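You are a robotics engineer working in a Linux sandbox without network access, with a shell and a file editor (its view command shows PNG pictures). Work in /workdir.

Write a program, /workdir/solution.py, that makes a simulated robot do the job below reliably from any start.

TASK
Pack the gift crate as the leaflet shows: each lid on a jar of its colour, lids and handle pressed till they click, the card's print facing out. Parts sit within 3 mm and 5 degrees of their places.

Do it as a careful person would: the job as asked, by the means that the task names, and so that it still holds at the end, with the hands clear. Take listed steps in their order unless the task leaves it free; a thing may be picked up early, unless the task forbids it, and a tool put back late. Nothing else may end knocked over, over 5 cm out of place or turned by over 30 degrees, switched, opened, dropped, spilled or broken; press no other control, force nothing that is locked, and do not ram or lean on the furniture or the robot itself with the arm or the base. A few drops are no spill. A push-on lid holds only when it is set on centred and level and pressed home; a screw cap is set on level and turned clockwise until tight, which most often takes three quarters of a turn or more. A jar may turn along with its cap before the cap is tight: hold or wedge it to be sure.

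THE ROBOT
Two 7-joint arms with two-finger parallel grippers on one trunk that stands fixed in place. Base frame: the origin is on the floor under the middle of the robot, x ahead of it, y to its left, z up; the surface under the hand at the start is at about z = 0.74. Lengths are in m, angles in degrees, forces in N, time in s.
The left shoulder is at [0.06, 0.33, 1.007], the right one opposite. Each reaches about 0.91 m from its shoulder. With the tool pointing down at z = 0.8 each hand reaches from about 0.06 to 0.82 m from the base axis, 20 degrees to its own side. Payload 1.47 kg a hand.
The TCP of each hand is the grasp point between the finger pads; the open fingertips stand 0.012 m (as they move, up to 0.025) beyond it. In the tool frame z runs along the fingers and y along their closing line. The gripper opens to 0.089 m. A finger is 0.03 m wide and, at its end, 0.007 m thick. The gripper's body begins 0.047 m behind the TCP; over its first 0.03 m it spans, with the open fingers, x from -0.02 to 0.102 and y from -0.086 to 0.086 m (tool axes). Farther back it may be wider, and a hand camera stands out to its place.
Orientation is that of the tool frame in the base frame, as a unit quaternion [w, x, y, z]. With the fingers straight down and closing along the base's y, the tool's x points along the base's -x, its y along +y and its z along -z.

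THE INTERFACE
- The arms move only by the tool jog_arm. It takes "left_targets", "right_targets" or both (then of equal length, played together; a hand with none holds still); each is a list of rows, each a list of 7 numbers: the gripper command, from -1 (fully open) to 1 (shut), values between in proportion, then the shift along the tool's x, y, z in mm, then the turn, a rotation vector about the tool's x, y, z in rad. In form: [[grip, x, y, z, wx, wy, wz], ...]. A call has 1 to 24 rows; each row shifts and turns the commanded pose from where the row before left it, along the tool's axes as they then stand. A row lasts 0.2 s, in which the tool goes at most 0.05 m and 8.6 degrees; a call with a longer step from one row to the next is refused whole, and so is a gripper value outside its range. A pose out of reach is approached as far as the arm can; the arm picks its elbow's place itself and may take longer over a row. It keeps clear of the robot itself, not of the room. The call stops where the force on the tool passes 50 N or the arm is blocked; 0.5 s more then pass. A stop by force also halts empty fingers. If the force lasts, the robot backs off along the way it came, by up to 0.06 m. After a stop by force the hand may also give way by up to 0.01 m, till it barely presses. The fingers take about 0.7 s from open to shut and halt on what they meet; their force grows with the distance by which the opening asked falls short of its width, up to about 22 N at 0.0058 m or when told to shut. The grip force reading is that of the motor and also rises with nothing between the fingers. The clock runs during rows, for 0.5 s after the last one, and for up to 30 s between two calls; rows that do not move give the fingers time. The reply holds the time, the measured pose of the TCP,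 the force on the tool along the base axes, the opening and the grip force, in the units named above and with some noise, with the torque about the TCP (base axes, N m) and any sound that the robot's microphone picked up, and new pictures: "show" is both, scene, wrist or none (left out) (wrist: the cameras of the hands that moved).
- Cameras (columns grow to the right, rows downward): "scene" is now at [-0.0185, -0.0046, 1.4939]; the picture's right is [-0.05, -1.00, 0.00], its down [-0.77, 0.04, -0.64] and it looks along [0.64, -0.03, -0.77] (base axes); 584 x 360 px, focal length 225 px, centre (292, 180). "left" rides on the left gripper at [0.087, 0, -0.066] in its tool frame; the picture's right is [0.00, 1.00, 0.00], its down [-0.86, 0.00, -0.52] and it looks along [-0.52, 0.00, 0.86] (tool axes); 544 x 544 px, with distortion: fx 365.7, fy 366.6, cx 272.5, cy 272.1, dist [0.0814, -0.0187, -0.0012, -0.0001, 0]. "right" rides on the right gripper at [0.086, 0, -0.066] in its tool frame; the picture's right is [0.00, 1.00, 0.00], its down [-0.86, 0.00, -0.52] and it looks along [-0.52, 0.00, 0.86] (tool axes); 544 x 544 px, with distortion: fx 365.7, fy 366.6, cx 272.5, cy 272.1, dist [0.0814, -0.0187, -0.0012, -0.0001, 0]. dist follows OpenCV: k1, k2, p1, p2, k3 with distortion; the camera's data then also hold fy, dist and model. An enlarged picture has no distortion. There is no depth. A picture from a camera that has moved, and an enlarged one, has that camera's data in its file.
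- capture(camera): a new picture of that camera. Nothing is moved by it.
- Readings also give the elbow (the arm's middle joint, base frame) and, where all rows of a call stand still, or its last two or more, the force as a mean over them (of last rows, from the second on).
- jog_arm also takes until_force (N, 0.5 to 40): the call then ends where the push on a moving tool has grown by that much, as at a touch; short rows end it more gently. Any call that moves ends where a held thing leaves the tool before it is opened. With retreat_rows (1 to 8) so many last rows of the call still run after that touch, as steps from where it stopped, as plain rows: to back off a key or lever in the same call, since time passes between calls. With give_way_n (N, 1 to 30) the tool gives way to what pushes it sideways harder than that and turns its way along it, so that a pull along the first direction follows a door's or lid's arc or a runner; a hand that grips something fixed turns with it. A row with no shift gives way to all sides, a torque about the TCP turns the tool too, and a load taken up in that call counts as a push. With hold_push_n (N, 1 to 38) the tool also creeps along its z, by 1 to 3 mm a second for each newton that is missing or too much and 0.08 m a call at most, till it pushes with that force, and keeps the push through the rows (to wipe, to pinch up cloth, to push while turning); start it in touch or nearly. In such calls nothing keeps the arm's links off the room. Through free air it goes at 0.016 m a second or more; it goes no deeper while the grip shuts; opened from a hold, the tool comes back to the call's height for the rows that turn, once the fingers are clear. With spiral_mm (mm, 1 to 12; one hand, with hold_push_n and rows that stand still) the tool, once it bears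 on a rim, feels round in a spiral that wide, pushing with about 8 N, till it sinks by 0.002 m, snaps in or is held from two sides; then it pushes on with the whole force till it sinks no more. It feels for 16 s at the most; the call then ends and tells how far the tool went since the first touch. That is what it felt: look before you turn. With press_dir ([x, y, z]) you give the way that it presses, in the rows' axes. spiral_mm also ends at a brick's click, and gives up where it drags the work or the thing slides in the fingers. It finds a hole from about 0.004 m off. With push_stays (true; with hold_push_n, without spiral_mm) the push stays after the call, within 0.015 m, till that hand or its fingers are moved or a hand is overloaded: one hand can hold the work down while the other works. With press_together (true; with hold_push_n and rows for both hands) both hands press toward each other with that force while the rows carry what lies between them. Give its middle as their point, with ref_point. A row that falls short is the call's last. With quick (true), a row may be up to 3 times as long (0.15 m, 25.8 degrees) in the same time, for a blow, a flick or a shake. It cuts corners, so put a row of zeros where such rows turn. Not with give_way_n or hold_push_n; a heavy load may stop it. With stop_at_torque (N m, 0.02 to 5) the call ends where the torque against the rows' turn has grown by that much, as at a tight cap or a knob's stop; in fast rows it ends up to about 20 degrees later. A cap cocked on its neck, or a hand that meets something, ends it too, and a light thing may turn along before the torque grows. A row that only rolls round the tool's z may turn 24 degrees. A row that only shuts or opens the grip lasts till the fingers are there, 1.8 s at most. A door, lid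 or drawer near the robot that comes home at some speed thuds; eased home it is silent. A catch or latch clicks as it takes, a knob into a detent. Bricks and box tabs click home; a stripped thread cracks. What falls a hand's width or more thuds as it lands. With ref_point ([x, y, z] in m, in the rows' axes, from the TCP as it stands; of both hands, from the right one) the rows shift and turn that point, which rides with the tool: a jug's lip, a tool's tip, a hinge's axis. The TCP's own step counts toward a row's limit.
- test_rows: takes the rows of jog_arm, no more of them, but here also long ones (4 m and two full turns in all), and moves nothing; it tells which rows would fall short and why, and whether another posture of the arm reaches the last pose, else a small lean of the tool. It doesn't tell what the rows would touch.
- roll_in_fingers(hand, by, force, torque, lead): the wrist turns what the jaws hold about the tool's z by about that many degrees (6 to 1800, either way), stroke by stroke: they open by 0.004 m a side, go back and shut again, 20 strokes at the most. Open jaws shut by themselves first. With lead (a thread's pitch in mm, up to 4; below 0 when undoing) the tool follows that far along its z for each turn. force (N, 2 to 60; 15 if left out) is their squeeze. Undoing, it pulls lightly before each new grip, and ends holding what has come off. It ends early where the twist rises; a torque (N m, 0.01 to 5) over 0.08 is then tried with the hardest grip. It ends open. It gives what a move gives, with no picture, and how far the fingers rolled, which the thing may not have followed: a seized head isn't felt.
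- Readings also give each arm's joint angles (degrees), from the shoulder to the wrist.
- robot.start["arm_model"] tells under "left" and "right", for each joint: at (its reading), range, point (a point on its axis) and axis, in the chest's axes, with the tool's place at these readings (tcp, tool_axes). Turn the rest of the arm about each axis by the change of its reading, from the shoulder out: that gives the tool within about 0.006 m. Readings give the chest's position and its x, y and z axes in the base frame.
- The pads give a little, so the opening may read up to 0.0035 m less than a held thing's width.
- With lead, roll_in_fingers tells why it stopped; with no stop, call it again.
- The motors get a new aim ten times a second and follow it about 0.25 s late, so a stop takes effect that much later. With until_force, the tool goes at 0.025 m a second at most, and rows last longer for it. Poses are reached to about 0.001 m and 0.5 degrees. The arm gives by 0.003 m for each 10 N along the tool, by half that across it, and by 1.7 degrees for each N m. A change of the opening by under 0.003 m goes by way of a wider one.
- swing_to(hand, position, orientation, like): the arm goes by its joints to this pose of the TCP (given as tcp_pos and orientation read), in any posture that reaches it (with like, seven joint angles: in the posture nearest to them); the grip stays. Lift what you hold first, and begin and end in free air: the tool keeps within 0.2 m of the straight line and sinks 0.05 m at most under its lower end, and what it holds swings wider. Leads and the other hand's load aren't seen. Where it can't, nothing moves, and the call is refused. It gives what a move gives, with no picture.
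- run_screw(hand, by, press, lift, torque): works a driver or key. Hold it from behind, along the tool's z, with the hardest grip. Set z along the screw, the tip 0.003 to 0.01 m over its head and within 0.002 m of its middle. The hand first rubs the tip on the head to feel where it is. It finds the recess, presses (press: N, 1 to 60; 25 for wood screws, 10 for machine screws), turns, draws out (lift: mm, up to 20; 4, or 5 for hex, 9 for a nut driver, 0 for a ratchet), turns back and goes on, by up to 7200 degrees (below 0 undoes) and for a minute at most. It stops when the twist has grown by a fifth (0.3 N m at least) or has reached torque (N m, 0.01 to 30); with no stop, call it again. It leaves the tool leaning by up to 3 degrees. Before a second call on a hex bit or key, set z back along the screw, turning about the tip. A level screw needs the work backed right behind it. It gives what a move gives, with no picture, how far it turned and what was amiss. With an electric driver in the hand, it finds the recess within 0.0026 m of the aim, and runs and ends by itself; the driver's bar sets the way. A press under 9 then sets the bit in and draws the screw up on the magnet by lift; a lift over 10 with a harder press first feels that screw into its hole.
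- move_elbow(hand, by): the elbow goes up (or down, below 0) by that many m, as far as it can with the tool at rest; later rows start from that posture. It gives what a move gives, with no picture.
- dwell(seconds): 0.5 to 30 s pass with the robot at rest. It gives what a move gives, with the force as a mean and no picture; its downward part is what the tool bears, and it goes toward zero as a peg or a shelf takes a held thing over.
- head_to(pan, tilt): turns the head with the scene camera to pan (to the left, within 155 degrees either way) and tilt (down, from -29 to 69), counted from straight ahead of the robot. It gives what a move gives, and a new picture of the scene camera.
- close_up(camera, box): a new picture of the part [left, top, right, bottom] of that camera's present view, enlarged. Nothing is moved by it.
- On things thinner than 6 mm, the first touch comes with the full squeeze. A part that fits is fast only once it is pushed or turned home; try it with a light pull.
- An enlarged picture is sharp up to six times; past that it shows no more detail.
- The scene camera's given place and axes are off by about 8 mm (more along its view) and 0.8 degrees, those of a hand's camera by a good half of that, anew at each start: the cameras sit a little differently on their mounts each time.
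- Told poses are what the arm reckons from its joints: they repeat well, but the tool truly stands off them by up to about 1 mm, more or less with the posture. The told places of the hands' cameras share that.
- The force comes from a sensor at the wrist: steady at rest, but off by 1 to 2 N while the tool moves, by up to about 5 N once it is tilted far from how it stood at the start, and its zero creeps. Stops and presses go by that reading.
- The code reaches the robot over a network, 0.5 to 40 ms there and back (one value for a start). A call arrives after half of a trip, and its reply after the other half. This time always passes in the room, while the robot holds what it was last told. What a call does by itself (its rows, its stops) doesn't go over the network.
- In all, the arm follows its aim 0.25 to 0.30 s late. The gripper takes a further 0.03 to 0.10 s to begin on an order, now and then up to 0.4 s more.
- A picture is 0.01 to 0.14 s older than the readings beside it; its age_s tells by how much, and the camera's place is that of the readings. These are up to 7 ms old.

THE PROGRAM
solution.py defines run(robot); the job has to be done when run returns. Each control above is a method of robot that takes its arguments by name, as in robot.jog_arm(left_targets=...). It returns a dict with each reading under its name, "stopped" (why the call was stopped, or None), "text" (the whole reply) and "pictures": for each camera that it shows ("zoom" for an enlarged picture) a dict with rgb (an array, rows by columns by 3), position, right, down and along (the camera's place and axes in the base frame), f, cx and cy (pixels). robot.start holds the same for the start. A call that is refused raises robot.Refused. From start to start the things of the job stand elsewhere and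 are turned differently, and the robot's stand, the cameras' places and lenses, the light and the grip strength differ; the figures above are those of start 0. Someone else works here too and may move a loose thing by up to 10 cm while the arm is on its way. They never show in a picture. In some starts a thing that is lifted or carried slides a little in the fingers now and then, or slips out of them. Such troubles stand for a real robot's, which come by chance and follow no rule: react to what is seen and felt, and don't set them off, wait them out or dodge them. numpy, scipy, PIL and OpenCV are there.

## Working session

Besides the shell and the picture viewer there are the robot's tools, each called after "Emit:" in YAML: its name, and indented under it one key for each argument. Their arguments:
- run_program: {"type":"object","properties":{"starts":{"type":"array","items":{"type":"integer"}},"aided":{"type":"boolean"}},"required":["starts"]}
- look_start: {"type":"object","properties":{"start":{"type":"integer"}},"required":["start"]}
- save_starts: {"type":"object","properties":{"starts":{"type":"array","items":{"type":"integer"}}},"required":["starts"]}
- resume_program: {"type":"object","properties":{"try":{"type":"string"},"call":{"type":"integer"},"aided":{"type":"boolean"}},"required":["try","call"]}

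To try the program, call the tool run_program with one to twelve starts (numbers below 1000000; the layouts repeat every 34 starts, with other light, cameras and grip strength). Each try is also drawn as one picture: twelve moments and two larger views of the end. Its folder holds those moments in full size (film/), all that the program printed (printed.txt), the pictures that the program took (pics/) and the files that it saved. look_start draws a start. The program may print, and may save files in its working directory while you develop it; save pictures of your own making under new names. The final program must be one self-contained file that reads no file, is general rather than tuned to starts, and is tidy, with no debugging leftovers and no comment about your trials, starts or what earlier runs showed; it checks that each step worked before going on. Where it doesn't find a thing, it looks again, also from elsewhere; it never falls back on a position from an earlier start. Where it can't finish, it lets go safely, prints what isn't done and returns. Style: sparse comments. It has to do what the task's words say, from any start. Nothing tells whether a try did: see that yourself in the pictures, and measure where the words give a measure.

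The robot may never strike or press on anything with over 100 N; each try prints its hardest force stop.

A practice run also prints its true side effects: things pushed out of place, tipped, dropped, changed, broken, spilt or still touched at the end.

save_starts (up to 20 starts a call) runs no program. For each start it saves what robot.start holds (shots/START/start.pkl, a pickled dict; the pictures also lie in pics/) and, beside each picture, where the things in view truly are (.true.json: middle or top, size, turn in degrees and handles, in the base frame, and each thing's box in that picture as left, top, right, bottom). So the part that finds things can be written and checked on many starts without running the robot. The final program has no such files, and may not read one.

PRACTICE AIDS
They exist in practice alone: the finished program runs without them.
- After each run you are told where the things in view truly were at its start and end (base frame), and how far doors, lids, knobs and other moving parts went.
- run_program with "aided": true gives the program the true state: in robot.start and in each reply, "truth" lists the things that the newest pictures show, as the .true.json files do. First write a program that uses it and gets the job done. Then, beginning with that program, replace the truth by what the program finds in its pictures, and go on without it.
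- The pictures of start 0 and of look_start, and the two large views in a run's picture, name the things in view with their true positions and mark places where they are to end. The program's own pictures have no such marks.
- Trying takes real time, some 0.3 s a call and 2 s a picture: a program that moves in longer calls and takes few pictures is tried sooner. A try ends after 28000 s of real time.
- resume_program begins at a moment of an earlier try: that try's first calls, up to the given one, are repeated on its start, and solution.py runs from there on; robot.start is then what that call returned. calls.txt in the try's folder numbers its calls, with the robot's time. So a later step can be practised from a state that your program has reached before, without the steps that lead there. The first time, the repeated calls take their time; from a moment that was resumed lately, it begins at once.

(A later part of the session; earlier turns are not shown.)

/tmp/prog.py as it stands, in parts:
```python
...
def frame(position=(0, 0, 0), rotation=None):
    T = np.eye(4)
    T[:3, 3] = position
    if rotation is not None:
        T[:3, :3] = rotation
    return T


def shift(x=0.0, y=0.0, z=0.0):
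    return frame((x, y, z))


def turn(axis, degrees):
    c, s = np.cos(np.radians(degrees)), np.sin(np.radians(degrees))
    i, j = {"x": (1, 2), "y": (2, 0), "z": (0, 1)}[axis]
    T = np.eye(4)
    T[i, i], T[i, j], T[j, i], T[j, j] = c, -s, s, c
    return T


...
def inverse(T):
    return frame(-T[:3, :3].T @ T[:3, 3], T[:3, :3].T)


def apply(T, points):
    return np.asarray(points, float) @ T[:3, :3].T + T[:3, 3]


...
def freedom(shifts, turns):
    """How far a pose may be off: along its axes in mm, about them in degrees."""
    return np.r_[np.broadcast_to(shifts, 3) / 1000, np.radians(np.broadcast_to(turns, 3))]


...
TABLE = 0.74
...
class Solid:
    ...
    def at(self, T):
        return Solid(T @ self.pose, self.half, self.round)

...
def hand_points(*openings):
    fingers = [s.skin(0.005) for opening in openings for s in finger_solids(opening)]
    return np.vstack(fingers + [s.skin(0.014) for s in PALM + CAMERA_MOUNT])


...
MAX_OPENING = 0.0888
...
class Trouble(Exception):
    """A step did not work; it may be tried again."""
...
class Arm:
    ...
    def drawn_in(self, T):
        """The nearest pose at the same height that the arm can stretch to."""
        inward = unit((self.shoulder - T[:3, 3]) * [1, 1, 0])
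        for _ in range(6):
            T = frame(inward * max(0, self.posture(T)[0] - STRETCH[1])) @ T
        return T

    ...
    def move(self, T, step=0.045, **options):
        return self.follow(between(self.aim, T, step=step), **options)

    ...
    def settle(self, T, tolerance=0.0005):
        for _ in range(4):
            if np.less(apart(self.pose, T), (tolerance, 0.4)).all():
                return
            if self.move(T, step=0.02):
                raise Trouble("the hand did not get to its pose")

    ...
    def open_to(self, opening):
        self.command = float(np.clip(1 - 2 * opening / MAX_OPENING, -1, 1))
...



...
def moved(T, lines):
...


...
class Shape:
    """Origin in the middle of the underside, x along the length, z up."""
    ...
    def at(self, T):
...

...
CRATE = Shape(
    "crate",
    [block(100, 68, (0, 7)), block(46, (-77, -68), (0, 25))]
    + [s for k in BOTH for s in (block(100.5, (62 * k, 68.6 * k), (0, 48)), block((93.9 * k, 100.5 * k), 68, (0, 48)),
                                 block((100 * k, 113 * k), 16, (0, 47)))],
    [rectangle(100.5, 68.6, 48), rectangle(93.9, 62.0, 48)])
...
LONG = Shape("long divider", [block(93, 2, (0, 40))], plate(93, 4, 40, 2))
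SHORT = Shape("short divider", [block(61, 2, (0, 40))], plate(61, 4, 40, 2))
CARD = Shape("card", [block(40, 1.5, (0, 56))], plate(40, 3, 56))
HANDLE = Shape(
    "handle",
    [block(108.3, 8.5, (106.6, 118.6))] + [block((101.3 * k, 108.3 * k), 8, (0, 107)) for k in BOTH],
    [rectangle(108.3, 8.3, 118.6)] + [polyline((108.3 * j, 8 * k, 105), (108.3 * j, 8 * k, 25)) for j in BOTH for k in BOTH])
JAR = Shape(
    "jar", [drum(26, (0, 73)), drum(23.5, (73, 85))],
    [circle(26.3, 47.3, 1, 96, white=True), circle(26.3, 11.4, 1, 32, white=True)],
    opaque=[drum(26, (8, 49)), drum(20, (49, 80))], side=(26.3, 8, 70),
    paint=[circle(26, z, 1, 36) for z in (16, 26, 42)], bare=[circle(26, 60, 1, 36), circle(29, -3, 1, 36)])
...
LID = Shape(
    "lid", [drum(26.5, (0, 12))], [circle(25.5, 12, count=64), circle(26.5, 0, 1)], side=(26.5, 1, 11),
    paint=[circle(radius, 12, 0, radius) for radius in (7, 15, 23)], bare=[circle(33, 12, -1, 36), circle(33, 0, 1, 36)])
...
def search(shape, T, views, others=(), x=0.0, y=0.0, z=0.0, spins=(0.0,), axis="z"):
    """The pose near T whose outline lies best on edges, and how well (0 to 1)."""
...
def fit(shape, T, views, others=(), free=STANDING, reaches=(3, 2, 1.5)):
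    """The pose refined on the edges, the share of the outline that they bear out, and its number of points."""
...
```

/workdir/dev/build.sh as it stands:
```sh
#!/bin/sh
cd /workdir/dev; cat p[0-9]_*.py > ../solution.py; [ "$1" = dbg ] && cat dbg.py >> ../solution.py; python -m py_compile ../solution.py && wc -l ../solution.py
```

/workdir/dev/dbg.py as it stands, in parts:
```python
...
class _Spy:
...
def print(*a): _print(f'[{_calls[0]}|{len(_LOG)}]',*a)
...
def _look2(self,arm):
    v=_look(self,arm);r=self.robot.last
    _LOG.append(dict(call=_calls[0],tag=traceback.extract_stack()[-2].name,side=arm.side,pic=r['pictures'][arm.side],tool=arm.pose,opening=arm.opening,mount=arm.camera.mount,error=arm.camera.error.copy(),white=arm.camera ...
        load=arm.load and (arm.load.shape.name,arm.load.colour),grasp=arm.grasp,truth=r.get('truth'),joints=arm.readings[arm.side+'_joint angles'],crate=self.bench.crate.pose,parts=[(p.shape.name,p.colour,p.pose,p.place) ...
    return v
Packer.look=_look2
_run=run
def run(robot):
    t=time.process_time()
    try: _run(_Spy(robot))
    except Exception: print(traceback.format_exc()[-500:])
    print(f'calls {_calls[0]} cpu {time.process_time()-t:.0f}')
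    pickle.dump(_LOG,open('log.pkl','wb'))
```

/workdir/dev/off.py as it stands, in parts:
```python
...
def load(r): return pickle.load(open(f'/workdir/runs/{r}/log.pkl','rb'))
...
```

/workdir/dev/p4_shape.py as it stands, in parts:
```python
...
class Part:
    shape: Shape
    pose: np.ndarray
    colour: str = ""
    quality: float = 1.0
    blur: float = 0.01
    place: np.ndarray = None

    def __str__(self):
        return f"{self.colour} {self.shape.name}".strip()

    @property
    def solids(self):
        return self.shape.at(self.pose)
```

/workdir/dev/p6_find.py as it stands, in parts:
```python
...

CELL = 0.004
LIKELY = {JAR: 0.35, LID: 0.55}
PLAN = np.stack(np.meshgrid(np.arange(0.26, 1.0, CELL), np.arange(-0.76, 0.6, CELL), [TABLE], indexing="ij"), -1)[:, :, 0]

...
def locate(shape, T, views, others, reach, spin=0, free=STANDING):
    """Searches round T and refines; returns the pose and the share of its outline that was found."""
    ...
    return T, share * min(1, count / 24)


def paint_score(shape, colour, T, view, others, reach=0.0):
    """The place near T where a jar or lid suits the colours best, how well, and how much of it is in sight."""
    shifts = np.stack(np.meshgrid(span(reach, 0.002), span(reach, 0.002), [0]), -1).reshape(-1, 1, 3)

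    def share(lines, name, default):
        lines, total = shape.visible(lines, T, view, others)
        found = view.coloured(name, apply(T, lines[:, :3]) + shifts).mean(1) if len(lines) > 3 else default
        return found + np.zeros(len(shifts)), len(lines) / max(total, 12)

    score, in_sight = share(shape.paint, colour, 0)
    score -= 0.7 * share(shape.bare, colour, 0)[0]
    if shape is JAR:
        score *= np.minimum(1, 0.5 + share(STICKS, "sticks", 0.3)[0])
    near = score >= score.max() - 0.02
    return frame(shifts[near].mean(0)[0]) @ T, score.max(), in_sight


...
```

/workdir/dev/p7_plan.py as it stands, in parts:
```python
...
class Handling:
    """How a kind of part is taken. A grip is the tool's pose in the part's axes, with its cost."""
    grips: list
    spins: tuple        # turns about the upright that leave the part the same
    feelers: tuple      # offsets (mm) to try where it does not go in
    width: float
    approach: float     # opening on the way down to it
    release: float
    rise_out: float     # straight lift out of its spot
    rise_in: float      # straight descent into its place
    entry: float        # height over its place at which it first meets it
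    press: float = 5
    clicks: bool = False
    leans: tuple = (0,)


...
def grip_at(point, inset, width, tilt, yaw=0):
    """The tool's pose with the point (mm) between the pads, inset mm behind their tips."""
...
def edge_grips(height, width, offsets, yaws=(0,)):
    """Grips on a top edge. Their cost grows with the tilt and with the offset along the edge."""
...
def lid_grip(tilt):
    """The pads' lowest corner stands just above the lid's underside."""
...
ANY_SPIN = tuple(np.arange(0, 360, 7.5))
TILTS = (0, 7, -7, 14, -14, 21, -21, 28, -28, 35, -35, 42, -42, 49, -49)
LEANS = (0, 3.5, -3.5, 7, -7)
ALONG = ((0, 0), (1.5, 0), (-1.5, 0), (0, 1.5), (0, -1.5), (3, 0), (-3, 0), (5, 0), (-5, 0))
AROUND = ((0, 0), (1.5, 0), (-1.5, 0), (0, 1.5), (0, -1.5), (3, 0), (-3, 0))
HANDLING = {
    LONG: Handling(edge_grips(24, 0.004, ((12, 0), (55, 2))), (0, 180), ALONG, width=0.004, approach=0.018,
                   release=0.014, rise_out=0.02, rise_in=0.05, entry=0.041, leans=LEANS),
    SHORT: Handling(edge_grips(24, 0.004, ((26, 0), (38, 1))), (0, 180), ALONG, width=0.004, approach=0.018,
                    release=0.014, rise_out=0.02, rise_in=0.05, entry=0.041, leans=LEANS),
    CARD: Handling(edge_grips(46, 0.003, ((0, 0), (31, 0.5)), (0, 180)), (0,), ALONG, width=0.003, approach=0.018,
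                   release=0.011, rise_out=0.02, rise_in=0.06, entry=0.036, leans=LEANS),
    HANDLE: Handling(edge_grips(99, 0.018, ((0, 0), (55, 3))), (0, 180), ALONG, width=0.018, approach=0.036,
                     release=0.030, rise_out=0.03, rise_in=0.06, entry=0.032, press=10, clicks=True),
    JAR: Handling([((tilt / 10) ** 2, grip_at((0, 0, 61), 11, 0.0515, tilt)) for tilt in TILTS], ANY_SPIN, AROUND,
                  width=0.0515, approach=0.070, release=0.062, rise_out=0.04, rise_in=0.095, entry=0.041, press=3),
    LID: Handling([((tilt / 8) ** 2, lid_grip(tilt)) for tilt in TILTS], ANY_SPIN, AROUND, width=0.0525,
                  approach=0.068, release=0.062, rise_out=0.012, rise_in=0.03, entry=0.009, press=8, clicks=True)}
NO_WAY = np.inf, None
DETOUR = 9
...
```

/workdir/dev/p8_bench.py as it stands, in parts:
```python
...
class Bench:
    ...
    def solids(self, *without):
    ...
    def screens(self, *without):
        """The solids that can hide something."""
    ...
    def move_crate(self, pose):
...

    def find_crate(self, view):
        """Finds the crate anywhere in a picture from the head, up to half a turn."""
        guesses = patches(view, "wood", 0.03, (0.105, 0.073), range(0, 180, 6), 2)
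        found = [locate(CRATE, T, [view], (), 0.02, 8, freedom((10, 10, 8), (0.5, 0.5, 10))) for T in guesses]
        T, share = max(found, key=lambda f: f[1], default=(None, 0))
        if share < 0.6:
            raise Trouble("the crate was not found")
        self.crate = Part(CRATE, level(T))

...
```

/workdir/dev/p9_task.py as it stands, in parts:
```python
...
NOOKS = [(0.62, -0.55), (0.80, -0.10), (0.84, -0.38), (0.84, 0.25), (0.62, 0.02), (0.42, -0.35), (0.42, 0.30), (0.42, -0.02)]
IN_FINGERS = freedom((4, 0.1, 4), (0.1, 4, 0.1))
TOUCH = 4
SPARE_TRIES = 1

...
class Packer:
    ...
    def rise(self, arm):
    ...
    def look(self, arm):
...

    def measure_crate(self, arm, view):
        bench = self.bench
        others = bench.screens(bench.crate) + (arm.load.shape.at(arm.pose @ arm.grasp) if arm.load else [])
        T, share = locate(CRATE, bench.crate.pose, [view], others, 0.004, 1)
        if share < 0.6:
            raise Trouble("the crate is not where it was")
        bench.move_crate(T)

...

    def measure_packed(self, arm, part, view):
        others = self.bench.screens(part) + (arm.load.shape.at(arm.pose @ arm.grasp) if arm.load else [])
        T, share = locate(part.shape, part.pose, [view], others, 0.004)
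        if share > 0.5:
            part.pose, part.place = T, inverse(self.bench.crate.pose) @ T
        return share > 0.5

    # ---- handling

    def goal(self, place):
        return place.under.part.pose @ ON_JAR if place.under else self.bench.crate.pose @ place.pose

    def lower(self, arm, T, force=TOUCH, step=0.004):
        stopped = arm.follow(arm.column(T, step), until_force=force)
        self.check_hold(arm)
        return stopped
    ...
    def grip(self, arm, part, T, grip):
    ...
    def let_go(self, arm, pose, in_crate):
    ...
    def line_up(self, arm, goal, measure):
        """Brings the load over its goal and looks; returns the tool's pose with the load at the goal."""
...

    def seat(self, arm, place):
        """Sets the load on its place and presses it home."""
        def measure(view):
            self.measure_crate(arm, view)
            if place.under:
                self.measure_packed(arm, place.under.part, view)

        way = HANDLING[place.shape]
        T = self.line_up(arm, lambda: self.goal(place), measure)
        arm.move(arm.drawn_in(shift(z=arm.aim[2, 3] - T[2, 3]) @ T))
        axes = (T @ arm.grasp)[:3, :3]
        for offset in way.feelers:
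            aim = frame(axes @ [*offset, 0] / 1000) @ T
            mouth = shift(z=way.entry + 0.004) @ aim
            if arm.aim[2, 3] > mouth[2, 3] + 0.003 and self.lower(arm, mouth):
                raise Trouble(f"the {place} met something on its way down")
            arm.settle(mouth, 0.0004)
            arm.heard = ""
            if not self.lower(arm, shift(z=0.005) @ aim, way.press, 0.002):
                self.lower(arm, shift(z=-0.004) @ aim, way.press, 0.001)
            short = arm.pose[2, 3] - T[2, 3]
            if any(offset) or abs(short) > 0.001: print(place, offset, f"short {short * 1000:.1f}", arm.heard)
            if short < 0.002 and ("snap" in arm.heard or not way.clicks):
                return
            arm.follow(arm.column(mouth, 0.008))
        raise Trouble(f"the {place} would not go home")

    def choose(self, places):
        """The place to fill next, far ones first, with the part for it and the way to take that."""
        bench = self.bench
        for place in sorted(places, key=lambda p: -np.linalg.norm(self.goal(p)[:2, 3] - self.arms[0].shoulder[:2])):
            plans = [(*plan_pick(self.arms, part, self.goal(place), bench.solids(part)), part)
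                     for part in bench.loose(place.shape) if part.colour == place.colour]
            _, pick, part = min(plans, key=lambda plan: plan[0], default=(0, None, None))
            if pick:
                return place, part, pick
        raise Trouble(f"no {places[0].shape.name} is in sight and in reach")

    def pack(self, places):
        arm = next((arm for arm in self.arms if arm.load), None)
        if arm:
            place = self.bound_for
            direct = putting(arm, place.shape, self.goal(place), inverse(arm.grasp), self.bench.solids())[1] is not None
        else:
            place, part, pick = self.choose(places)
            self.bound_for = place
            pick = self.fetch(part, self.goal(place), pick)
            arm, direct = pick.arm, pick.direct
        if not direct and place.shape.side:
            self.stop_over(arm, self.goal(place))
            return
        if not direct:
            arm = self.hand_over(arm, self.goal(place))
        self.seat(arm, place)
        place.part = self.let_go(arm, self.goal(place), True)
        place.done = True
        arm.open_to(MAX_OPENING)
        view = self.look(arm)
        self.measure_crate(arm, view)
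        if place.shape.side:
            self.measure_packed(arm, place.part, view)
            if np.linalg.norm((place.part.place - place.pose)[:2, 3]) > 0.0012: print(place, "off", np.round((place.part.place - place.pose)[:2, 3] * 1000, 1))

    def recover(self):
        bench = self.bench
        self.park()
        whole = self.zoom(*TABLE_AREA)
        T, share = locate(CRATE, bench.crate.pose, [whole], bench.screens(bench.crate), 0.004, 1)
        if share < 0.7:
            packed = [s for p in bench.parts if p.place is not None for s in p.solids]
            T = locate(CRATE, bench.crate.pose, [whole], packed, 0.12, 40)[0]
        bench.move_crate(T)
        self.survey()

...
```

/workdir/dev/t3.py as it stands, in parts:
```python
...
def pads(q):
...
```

View /workdir/pics/m.png

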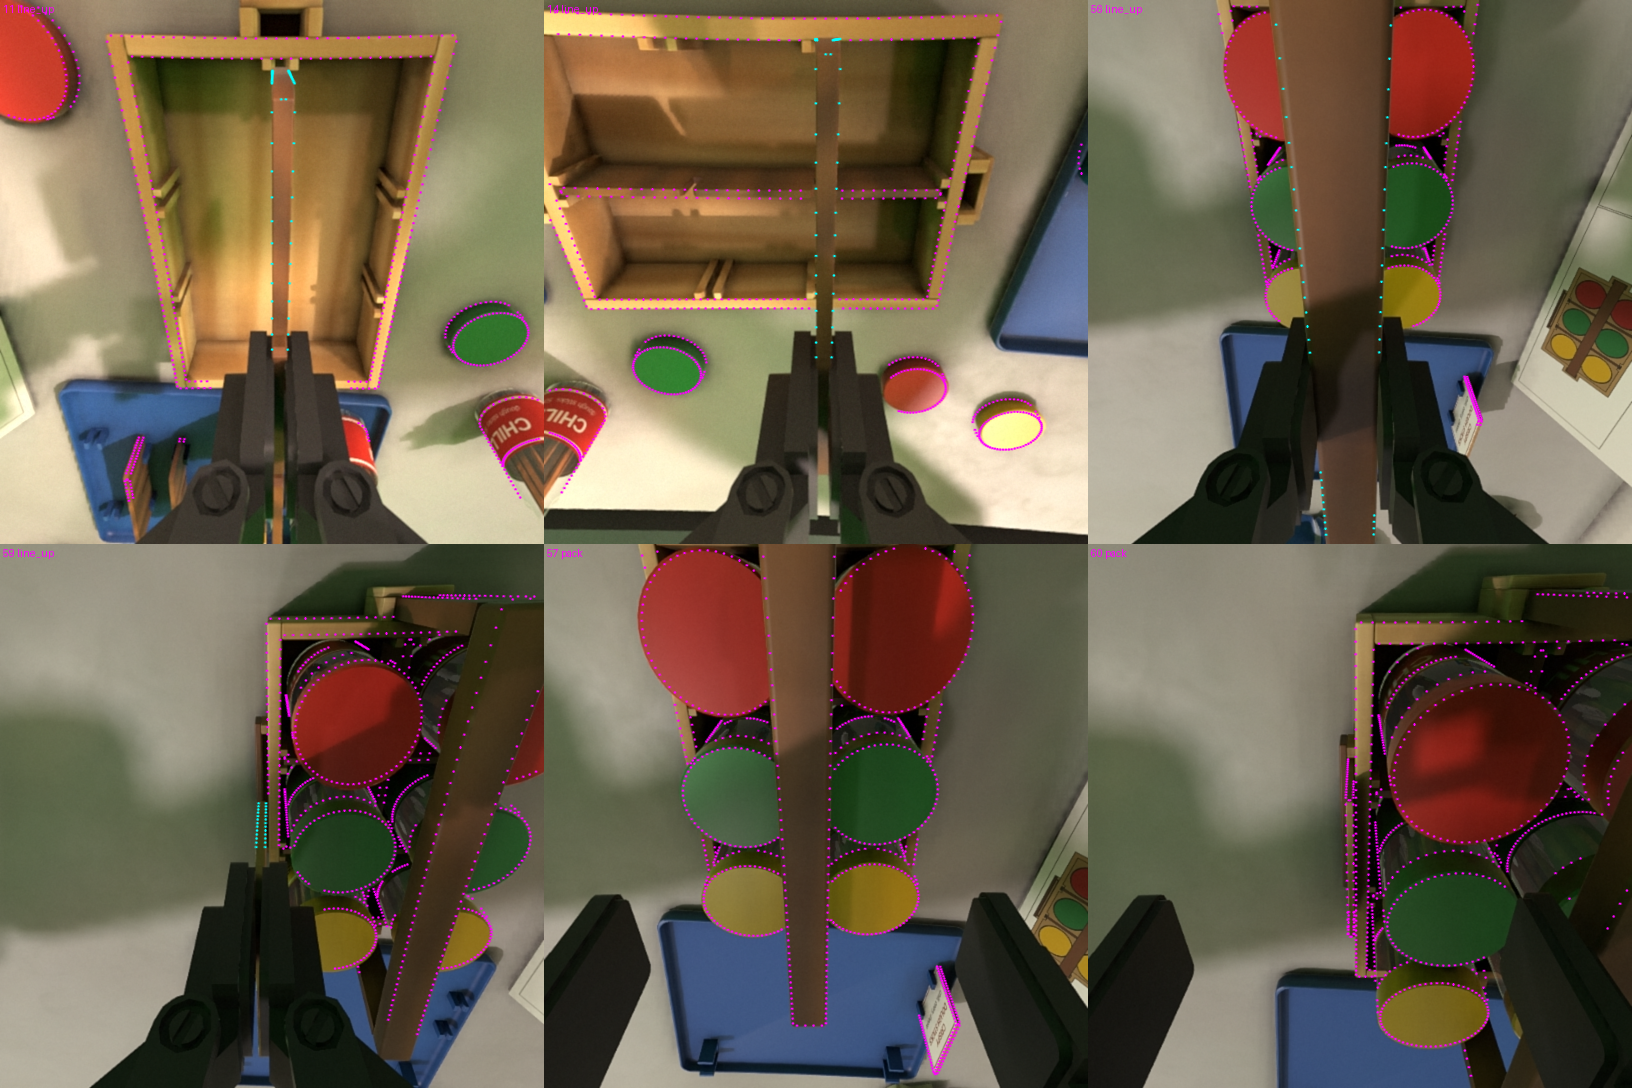

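```bash
cd /workdir/dev; python - <<'E'
def sub(f,a,b,c=1):
    s=open(f).read();assert a in s,(f,a);open(f,'w').write(s.replace(a,b,c))
def between(f,a,b,new):
    s=open(f).read();i=s.index(a);j=s.index(b,i);open(f,'w').write(s[:i]+new+s[j:])
sub('p7_plan.py','''    press: float = 5
''','''    caught: float       # height under which it has surely gone in
    press: float = 0
''')
between('p7_plan.py','HANDLING = {','NO_WAY','''HANDLING = {
    LONG: Handling(edge_grips(24, 0.004, ((12, 0), (55, 2))), (0, 180), ALONG, width=0.004, approach=0.018, release=0.014,
                   rise_out=0.02, rise_in=0.05, entry=0.041, caught=0.014, press=6, leans=LEANS),
    SHORT: Handling(edge_grips(24, 0.004, ((26, 0), (38, 1))), (0, 180), ALONG, width=0.004, approach=0.018, release=0.014,
                    rise_out=0.02, rise_in=0.05, entry=0.041, caught=0.014, press=6, leans=LEANS),
    CARD: Handling(edge_grips(46, 0.003, ((0, 0), (31, 0.5)), (0, 180)), (0,), ALONG, width=0.003, approach=0.018,
                   release=0.011, rise_out=0.02, rise_in=0.06, entry=0.036, caught=0.007, leans=LEANS),
    HANDLE: Handling(edge_grips(99, 0.018, ((0, 0), (55, 3))), (0, 180), ALONG, width=0.018, approach=0.036, release=0.030,
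                     rise_out=0.03, rise_in=0.06, entry=0.032, caught=0.018, press=10, clicks=True),
    JAR: Handling([((tilt / 10) ** 2, grip_at((0, 0, 61), 11, 0.0515, tilt)) for tilt in TILTS], ANY_SPIN, AROUND,
                  width=0.0515, approach=0.070, release=0.062, rise_out=0.04, rise_in=0.095, entry=0.041, caught=0.008),
    LID: Handling([((tilt / 8) ** 2, lid_grip(tilt)) for tilt in TILTS], ANY_SPIN, AROUND, width=0.0525, approach=0.068,
                  release=0.062, rise_out=0.012, rise_in=0.03, entry=0.009, caught=0.005, press=8, clicks=True)}
''')
sub('p6_find.py','''def paint_score(''','''def track(shape, T, view, others, reach=0.004):
    """Like locate, for a thing that has most likely stayed where it was."""
    kept, share, count = fit(shape, T, [view], others)
    found = locate(shape, T, [view], others, reach, 0 if shape.side else 1)
    return max((kept, share * min(1, count / 24)), found, key=lambda f: f[1] + 0.03 * (f[0] is kept))


def find_in_fingers(shape, T, view):
    """The pose of a held jar or lid, which may have slid or turned between the pads."""
    middle, best = shift(z=shape.solids[0].half[2]), (T, 0)
    for tilt in (0, 5, -5, 10, -10, 16, -16, 24, -24):
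        guess = search(shape, T @ middle @ turn("y", tilt) @ inverse(middle), [view], (), 0.005, 0, 0.008)[0]
        pose, share, _ = fit(shape, guess, [view], (), IN_FINGERS)
        best = max(best, (pose, share), key=lambda f: f[1] + 0.02 * (f is best))
    return best


def paint_score(''')
sub('p6_find.py','CELL = 0.004\n','CELL = 0.004\nIN_FINGERS = freedom((4, 0.3, 4), (0.3, 6, 0.1))\n')
sub('p9_task.py','IN_FINGERS = freedom((4, 0.1, 4), (0.1, 4, 0.1))\n','')
sub('p8_bench.py','''    def find_crate(self, view):''','''    @property
    def packed(self):
        return [p for p in self.parts if p.place is not None]

    def crate_shape(self):
        """The crate with what is in it; the lids help to find it where they hide its rim."""
        lines = CRATE.lines + [moved(p.place, LID.lines[0][::2]) for p in self.packed if p.shape is LID]
        return Shape("packed crate", CRATE.solids + [s for p in self.packed for s in p.shape.at(p.place)], lines)

    def find_crate(self, view):''')
between('p9_task.py','    def measure_crate(','    # ---- handling','''    def in_the_way(self, arm, *without):
        return self.bench.screens(*without) + (arm.load.shape.at(arm.pose @ arm.grasp) if arm.load else [])

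    def measure_crate(self, arm, view):
        bench = self.bench
        T, share = track(bench.crate_shape(), bench.crate.pose, view, self.in_the_way(arm, bench.crate, *bench.packed))
        if share < 0.7: print("weak crate", round(share, 2))
        if share < 0.55:
            raise Trouble("the crate is not where it was")
        bench.move_crate(T)

    def measure_load(self, arm, view):
        if arm.load.shape.side:
            T, share = find_in_fingers(arm.load.shape, arm.pose @ arm.grasp, view)
            if share < 0.8: print("weak load", round(share, 2))
            if share > 0.6:
                arm.grasp = inverse(arm.pose) @ T

    def measure_packed(self, arm, part, view):
        T, share = locate(part.shape, part.pose, [view], self.in_the_way(arm, part), 0.004)
        if share > 0.5:
            part.pose, part.place = T, inverse(self.bench.crate.pose) @ T
        else: print("weak packed", part, round(share, 2))
        return share > 0.5

''')
between('p9_task.py','    def seat(','    def choose(','''    def seat(self, arm, place):
        """Sets the load on its place and presses it home; after a miss it looks again and aims a little aside."""
        def measure(view):
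            self.measure_crate(arm, view)
            if place.under:
                self.measure_packed(arm, place.under.part, view)

        way = HANDLING[place.shape]
        for offset in way.feelers:
            T = self.line_up(arm, lambda: self.goal(place), measure)
            T = frame(self.goal(place)[:3, :3] @ [*offset, 0] / 1000) @ T
            arm.move(arm.drawn_in(shift(z=arm.aim[2, 3] - T[2, 3]) @ T))
            mouth = shift(z=way.entry + 0.004) @ T
            if not self.lower(arm, mouth):
                arm.settle(mouth, 0.0004)
                arm.heard = ""
                for height, step in ((way.entry - 0.003, 0.0005), (0.004, 0.002), (-0.004, 0.0007)):
                    if self.lower(arm, shift(z=height) @ T, LIGHT_TOUCH, step):
                        break
                first = arm.pose[2, 3] - T[2, 3]
                if arm.pose[2, 3] - T[2, 3] < way.caught:
                    if way.press:
                        self.lower(arm, shift(z=-0.006) @ T, way.press, 0.001)
                    if any(offset) or first > 0.002 or place.shape is HANDLE: print(place, offset, f"first {first * 1000:.1f} then {(arm.pose[2, 3] - T[2, 3]) * 1000:.1f}", arm.heard)
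                    if "snap" in arm.heard or not way.clicks:
                        return
            print(place, offset, f"miss {(arm.pose[2, 3] - T[2, 3]) * 1000:.1f}")
            self.rise(arm)
        raise Trouble(f"the {place} would not go home")

    def press_down(self, arm, part):
        """Presses on a divider's top edge with the shut fingers; returns how far it stands too high."""
        arm.open_to(0)
        tips = apply(frame(rotation=arm.aim[:3, :3]), hand_points(0))
        tip = tips[tips[:, 2] < tips[:, 2].min() + 0.001].mean(0)
        T = frame(apply(part.pose, (0, 0.003, 0.040)) - tip, arm.aim[:3, :3])
        arm.move(arm.drawn_in(shift(z=arm.aim[2, 3] - T[2, 3]) @ T))
        if not self.lower(arm, shift(z=0.008) @ T, 8):
            self.lower(arm, shift(z=-0.004) @ T, 8, 0.001)
        high = arm.pose[2, 3] - T[2, 3]
        print(part, f"pressed {high * 1000:.1f}")
        self.rise(arm)
        return high

    def centre(self, arm, place, hold):
        """Checks a jar in its cell, and sets it right by the grip that it was just let go from."""
        part, way = place.part, HANDLING[place.shape]
        for _ in range(3):
            arm.open_to(MAX_OPENING)
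            view = self.look(arm)
            self.measure_crate(arm, view)
            self.measure_packed(arm, part, view)
            off = (part.place - place.pose)[:2, 3]
            if np.linalg.norm(off) < 0.0017:
                return
            print(place, "off", np.round(off * 1000, 1))
            T = frame(part.pose[:3, 3] + hold[:3, 3], hold[:3, :3])
            self.grip(arm, part, T, inverse(part.pose) @ T)
            goal = self.bench.crate.pose @ place.pose
            T = frame(goal[:3, 3] + hold[:3, 3], hold[:3, :3])
            arm.move(shift(z=0.003) @ arm.aim)
            arm.settle(shift(z=0.003) @ T, 0.0004)
            self.lower(arm, shift(z=-0.003) @ T, LIGHT_TOUCH, 0.0007)
            self.let_go(arm, goal, True)

''')
between('p9_task.py','        place.part = self.let_go(','    def recover(','''        hold = frame(-(arm.pose @ arm.grasp)[:3, 3]) @ arm.pose
        place.part = self.let_go(arm, self.goal(place), True)
        place.done = True
        if place.shape in (LONG, SHORT):
            self.press_down(arm, place.part)
        if place.shape.side:
            self.centre(arm, place, hold)

''')
sub('p9_task.py','TOUCH = 4\n','TOUCH, LIGHT_TOUCH = 4, 2.5\n')
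sub('p9_task.py','SPARE_TRIES = 1','SPARE_TRIES = 2')
sub('dbg.py','''    return v
Packer.look''','''    if arm.load and r.get('truth'):
        T=arm.pose@arm.grasp;sh=arm.load.shape;c=apply(T,[0,0,{JAR:.0425,LID:.006,CARD:.028}.get(sh,.02)])
        for t in r['truth']:
            d=(np.array(t['centre'])-c)@arm.pose[:3,:3]*1000
            if sh.name.split()[-1] in t['name'].split() and (2.5<np.linalg.norm(d)<40 or (np.linalg.norm(d)<40 and t['tilt']>1)): print('  TRUE slide',arm.load,d.round(1),t['tilt'])
    return v
Packer.look''')
sub('dbg.py','''    try: _run(_Spy(robot))
''','''    spy=_Spy(robot)
    try: _run(spy)
''')
sub('dbg.py','''    print(f'calls''','''    try: _final(spy)
    except Exception: print(traceback.format_exc()[-300:])
    print(f'calls''')
sub('dbg.py','_run=run\n','''def _final(spy):
    r=spy.capture(camera='scene');tr=r.get('truth')
    if not tr: return
    c=[t for t in tr if 'crate' in t['name']][0];C=frame((*c['centre'][:2],TABLE))@turn('z',c['yaw'])@shift(0,.0036,0);out=[];worst=0
    goals={'long':[(0,0,27)],'short':[(32,0,27),(-32,0,27)],'chilli':[(-64,32,49.5),(-64,-32,49.5)],'celery':[(0,32,49.5),(0,-32,49.5)],'cheese':[(64,32,49.5),(64,-32,49.5)],
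      'red':[(-64,32,89),(-64,-32,89)],'green':[(0,32,89),(0,-32,89)],'yellow':[(64,32,89),(64,-32,89)],'card':[(0,-71.1,40)]}
    for t in tr:
        g=[goals[w] for w in t['name'].split() if w in goals]
        if g:
            d=min((apply(inverse(C),t['centre'])*1000-x for x in g[0]),key=np.linalg.norm);worst=max(worst,np.linalg.norm(d))
            if np.linalg.norm(d)>2.4 or t['tilt']>2: out.append(f"{t['name']} {d.round(0)} tilt {t['tilt']}")
    print('FINAL',len(tr),f'worst {worst:.1f}',out if len(out)<5 else f'{len(out)} out')
_run=run
''')
E
./build.sh dbg
```

```text
1584 ../solution.py
```

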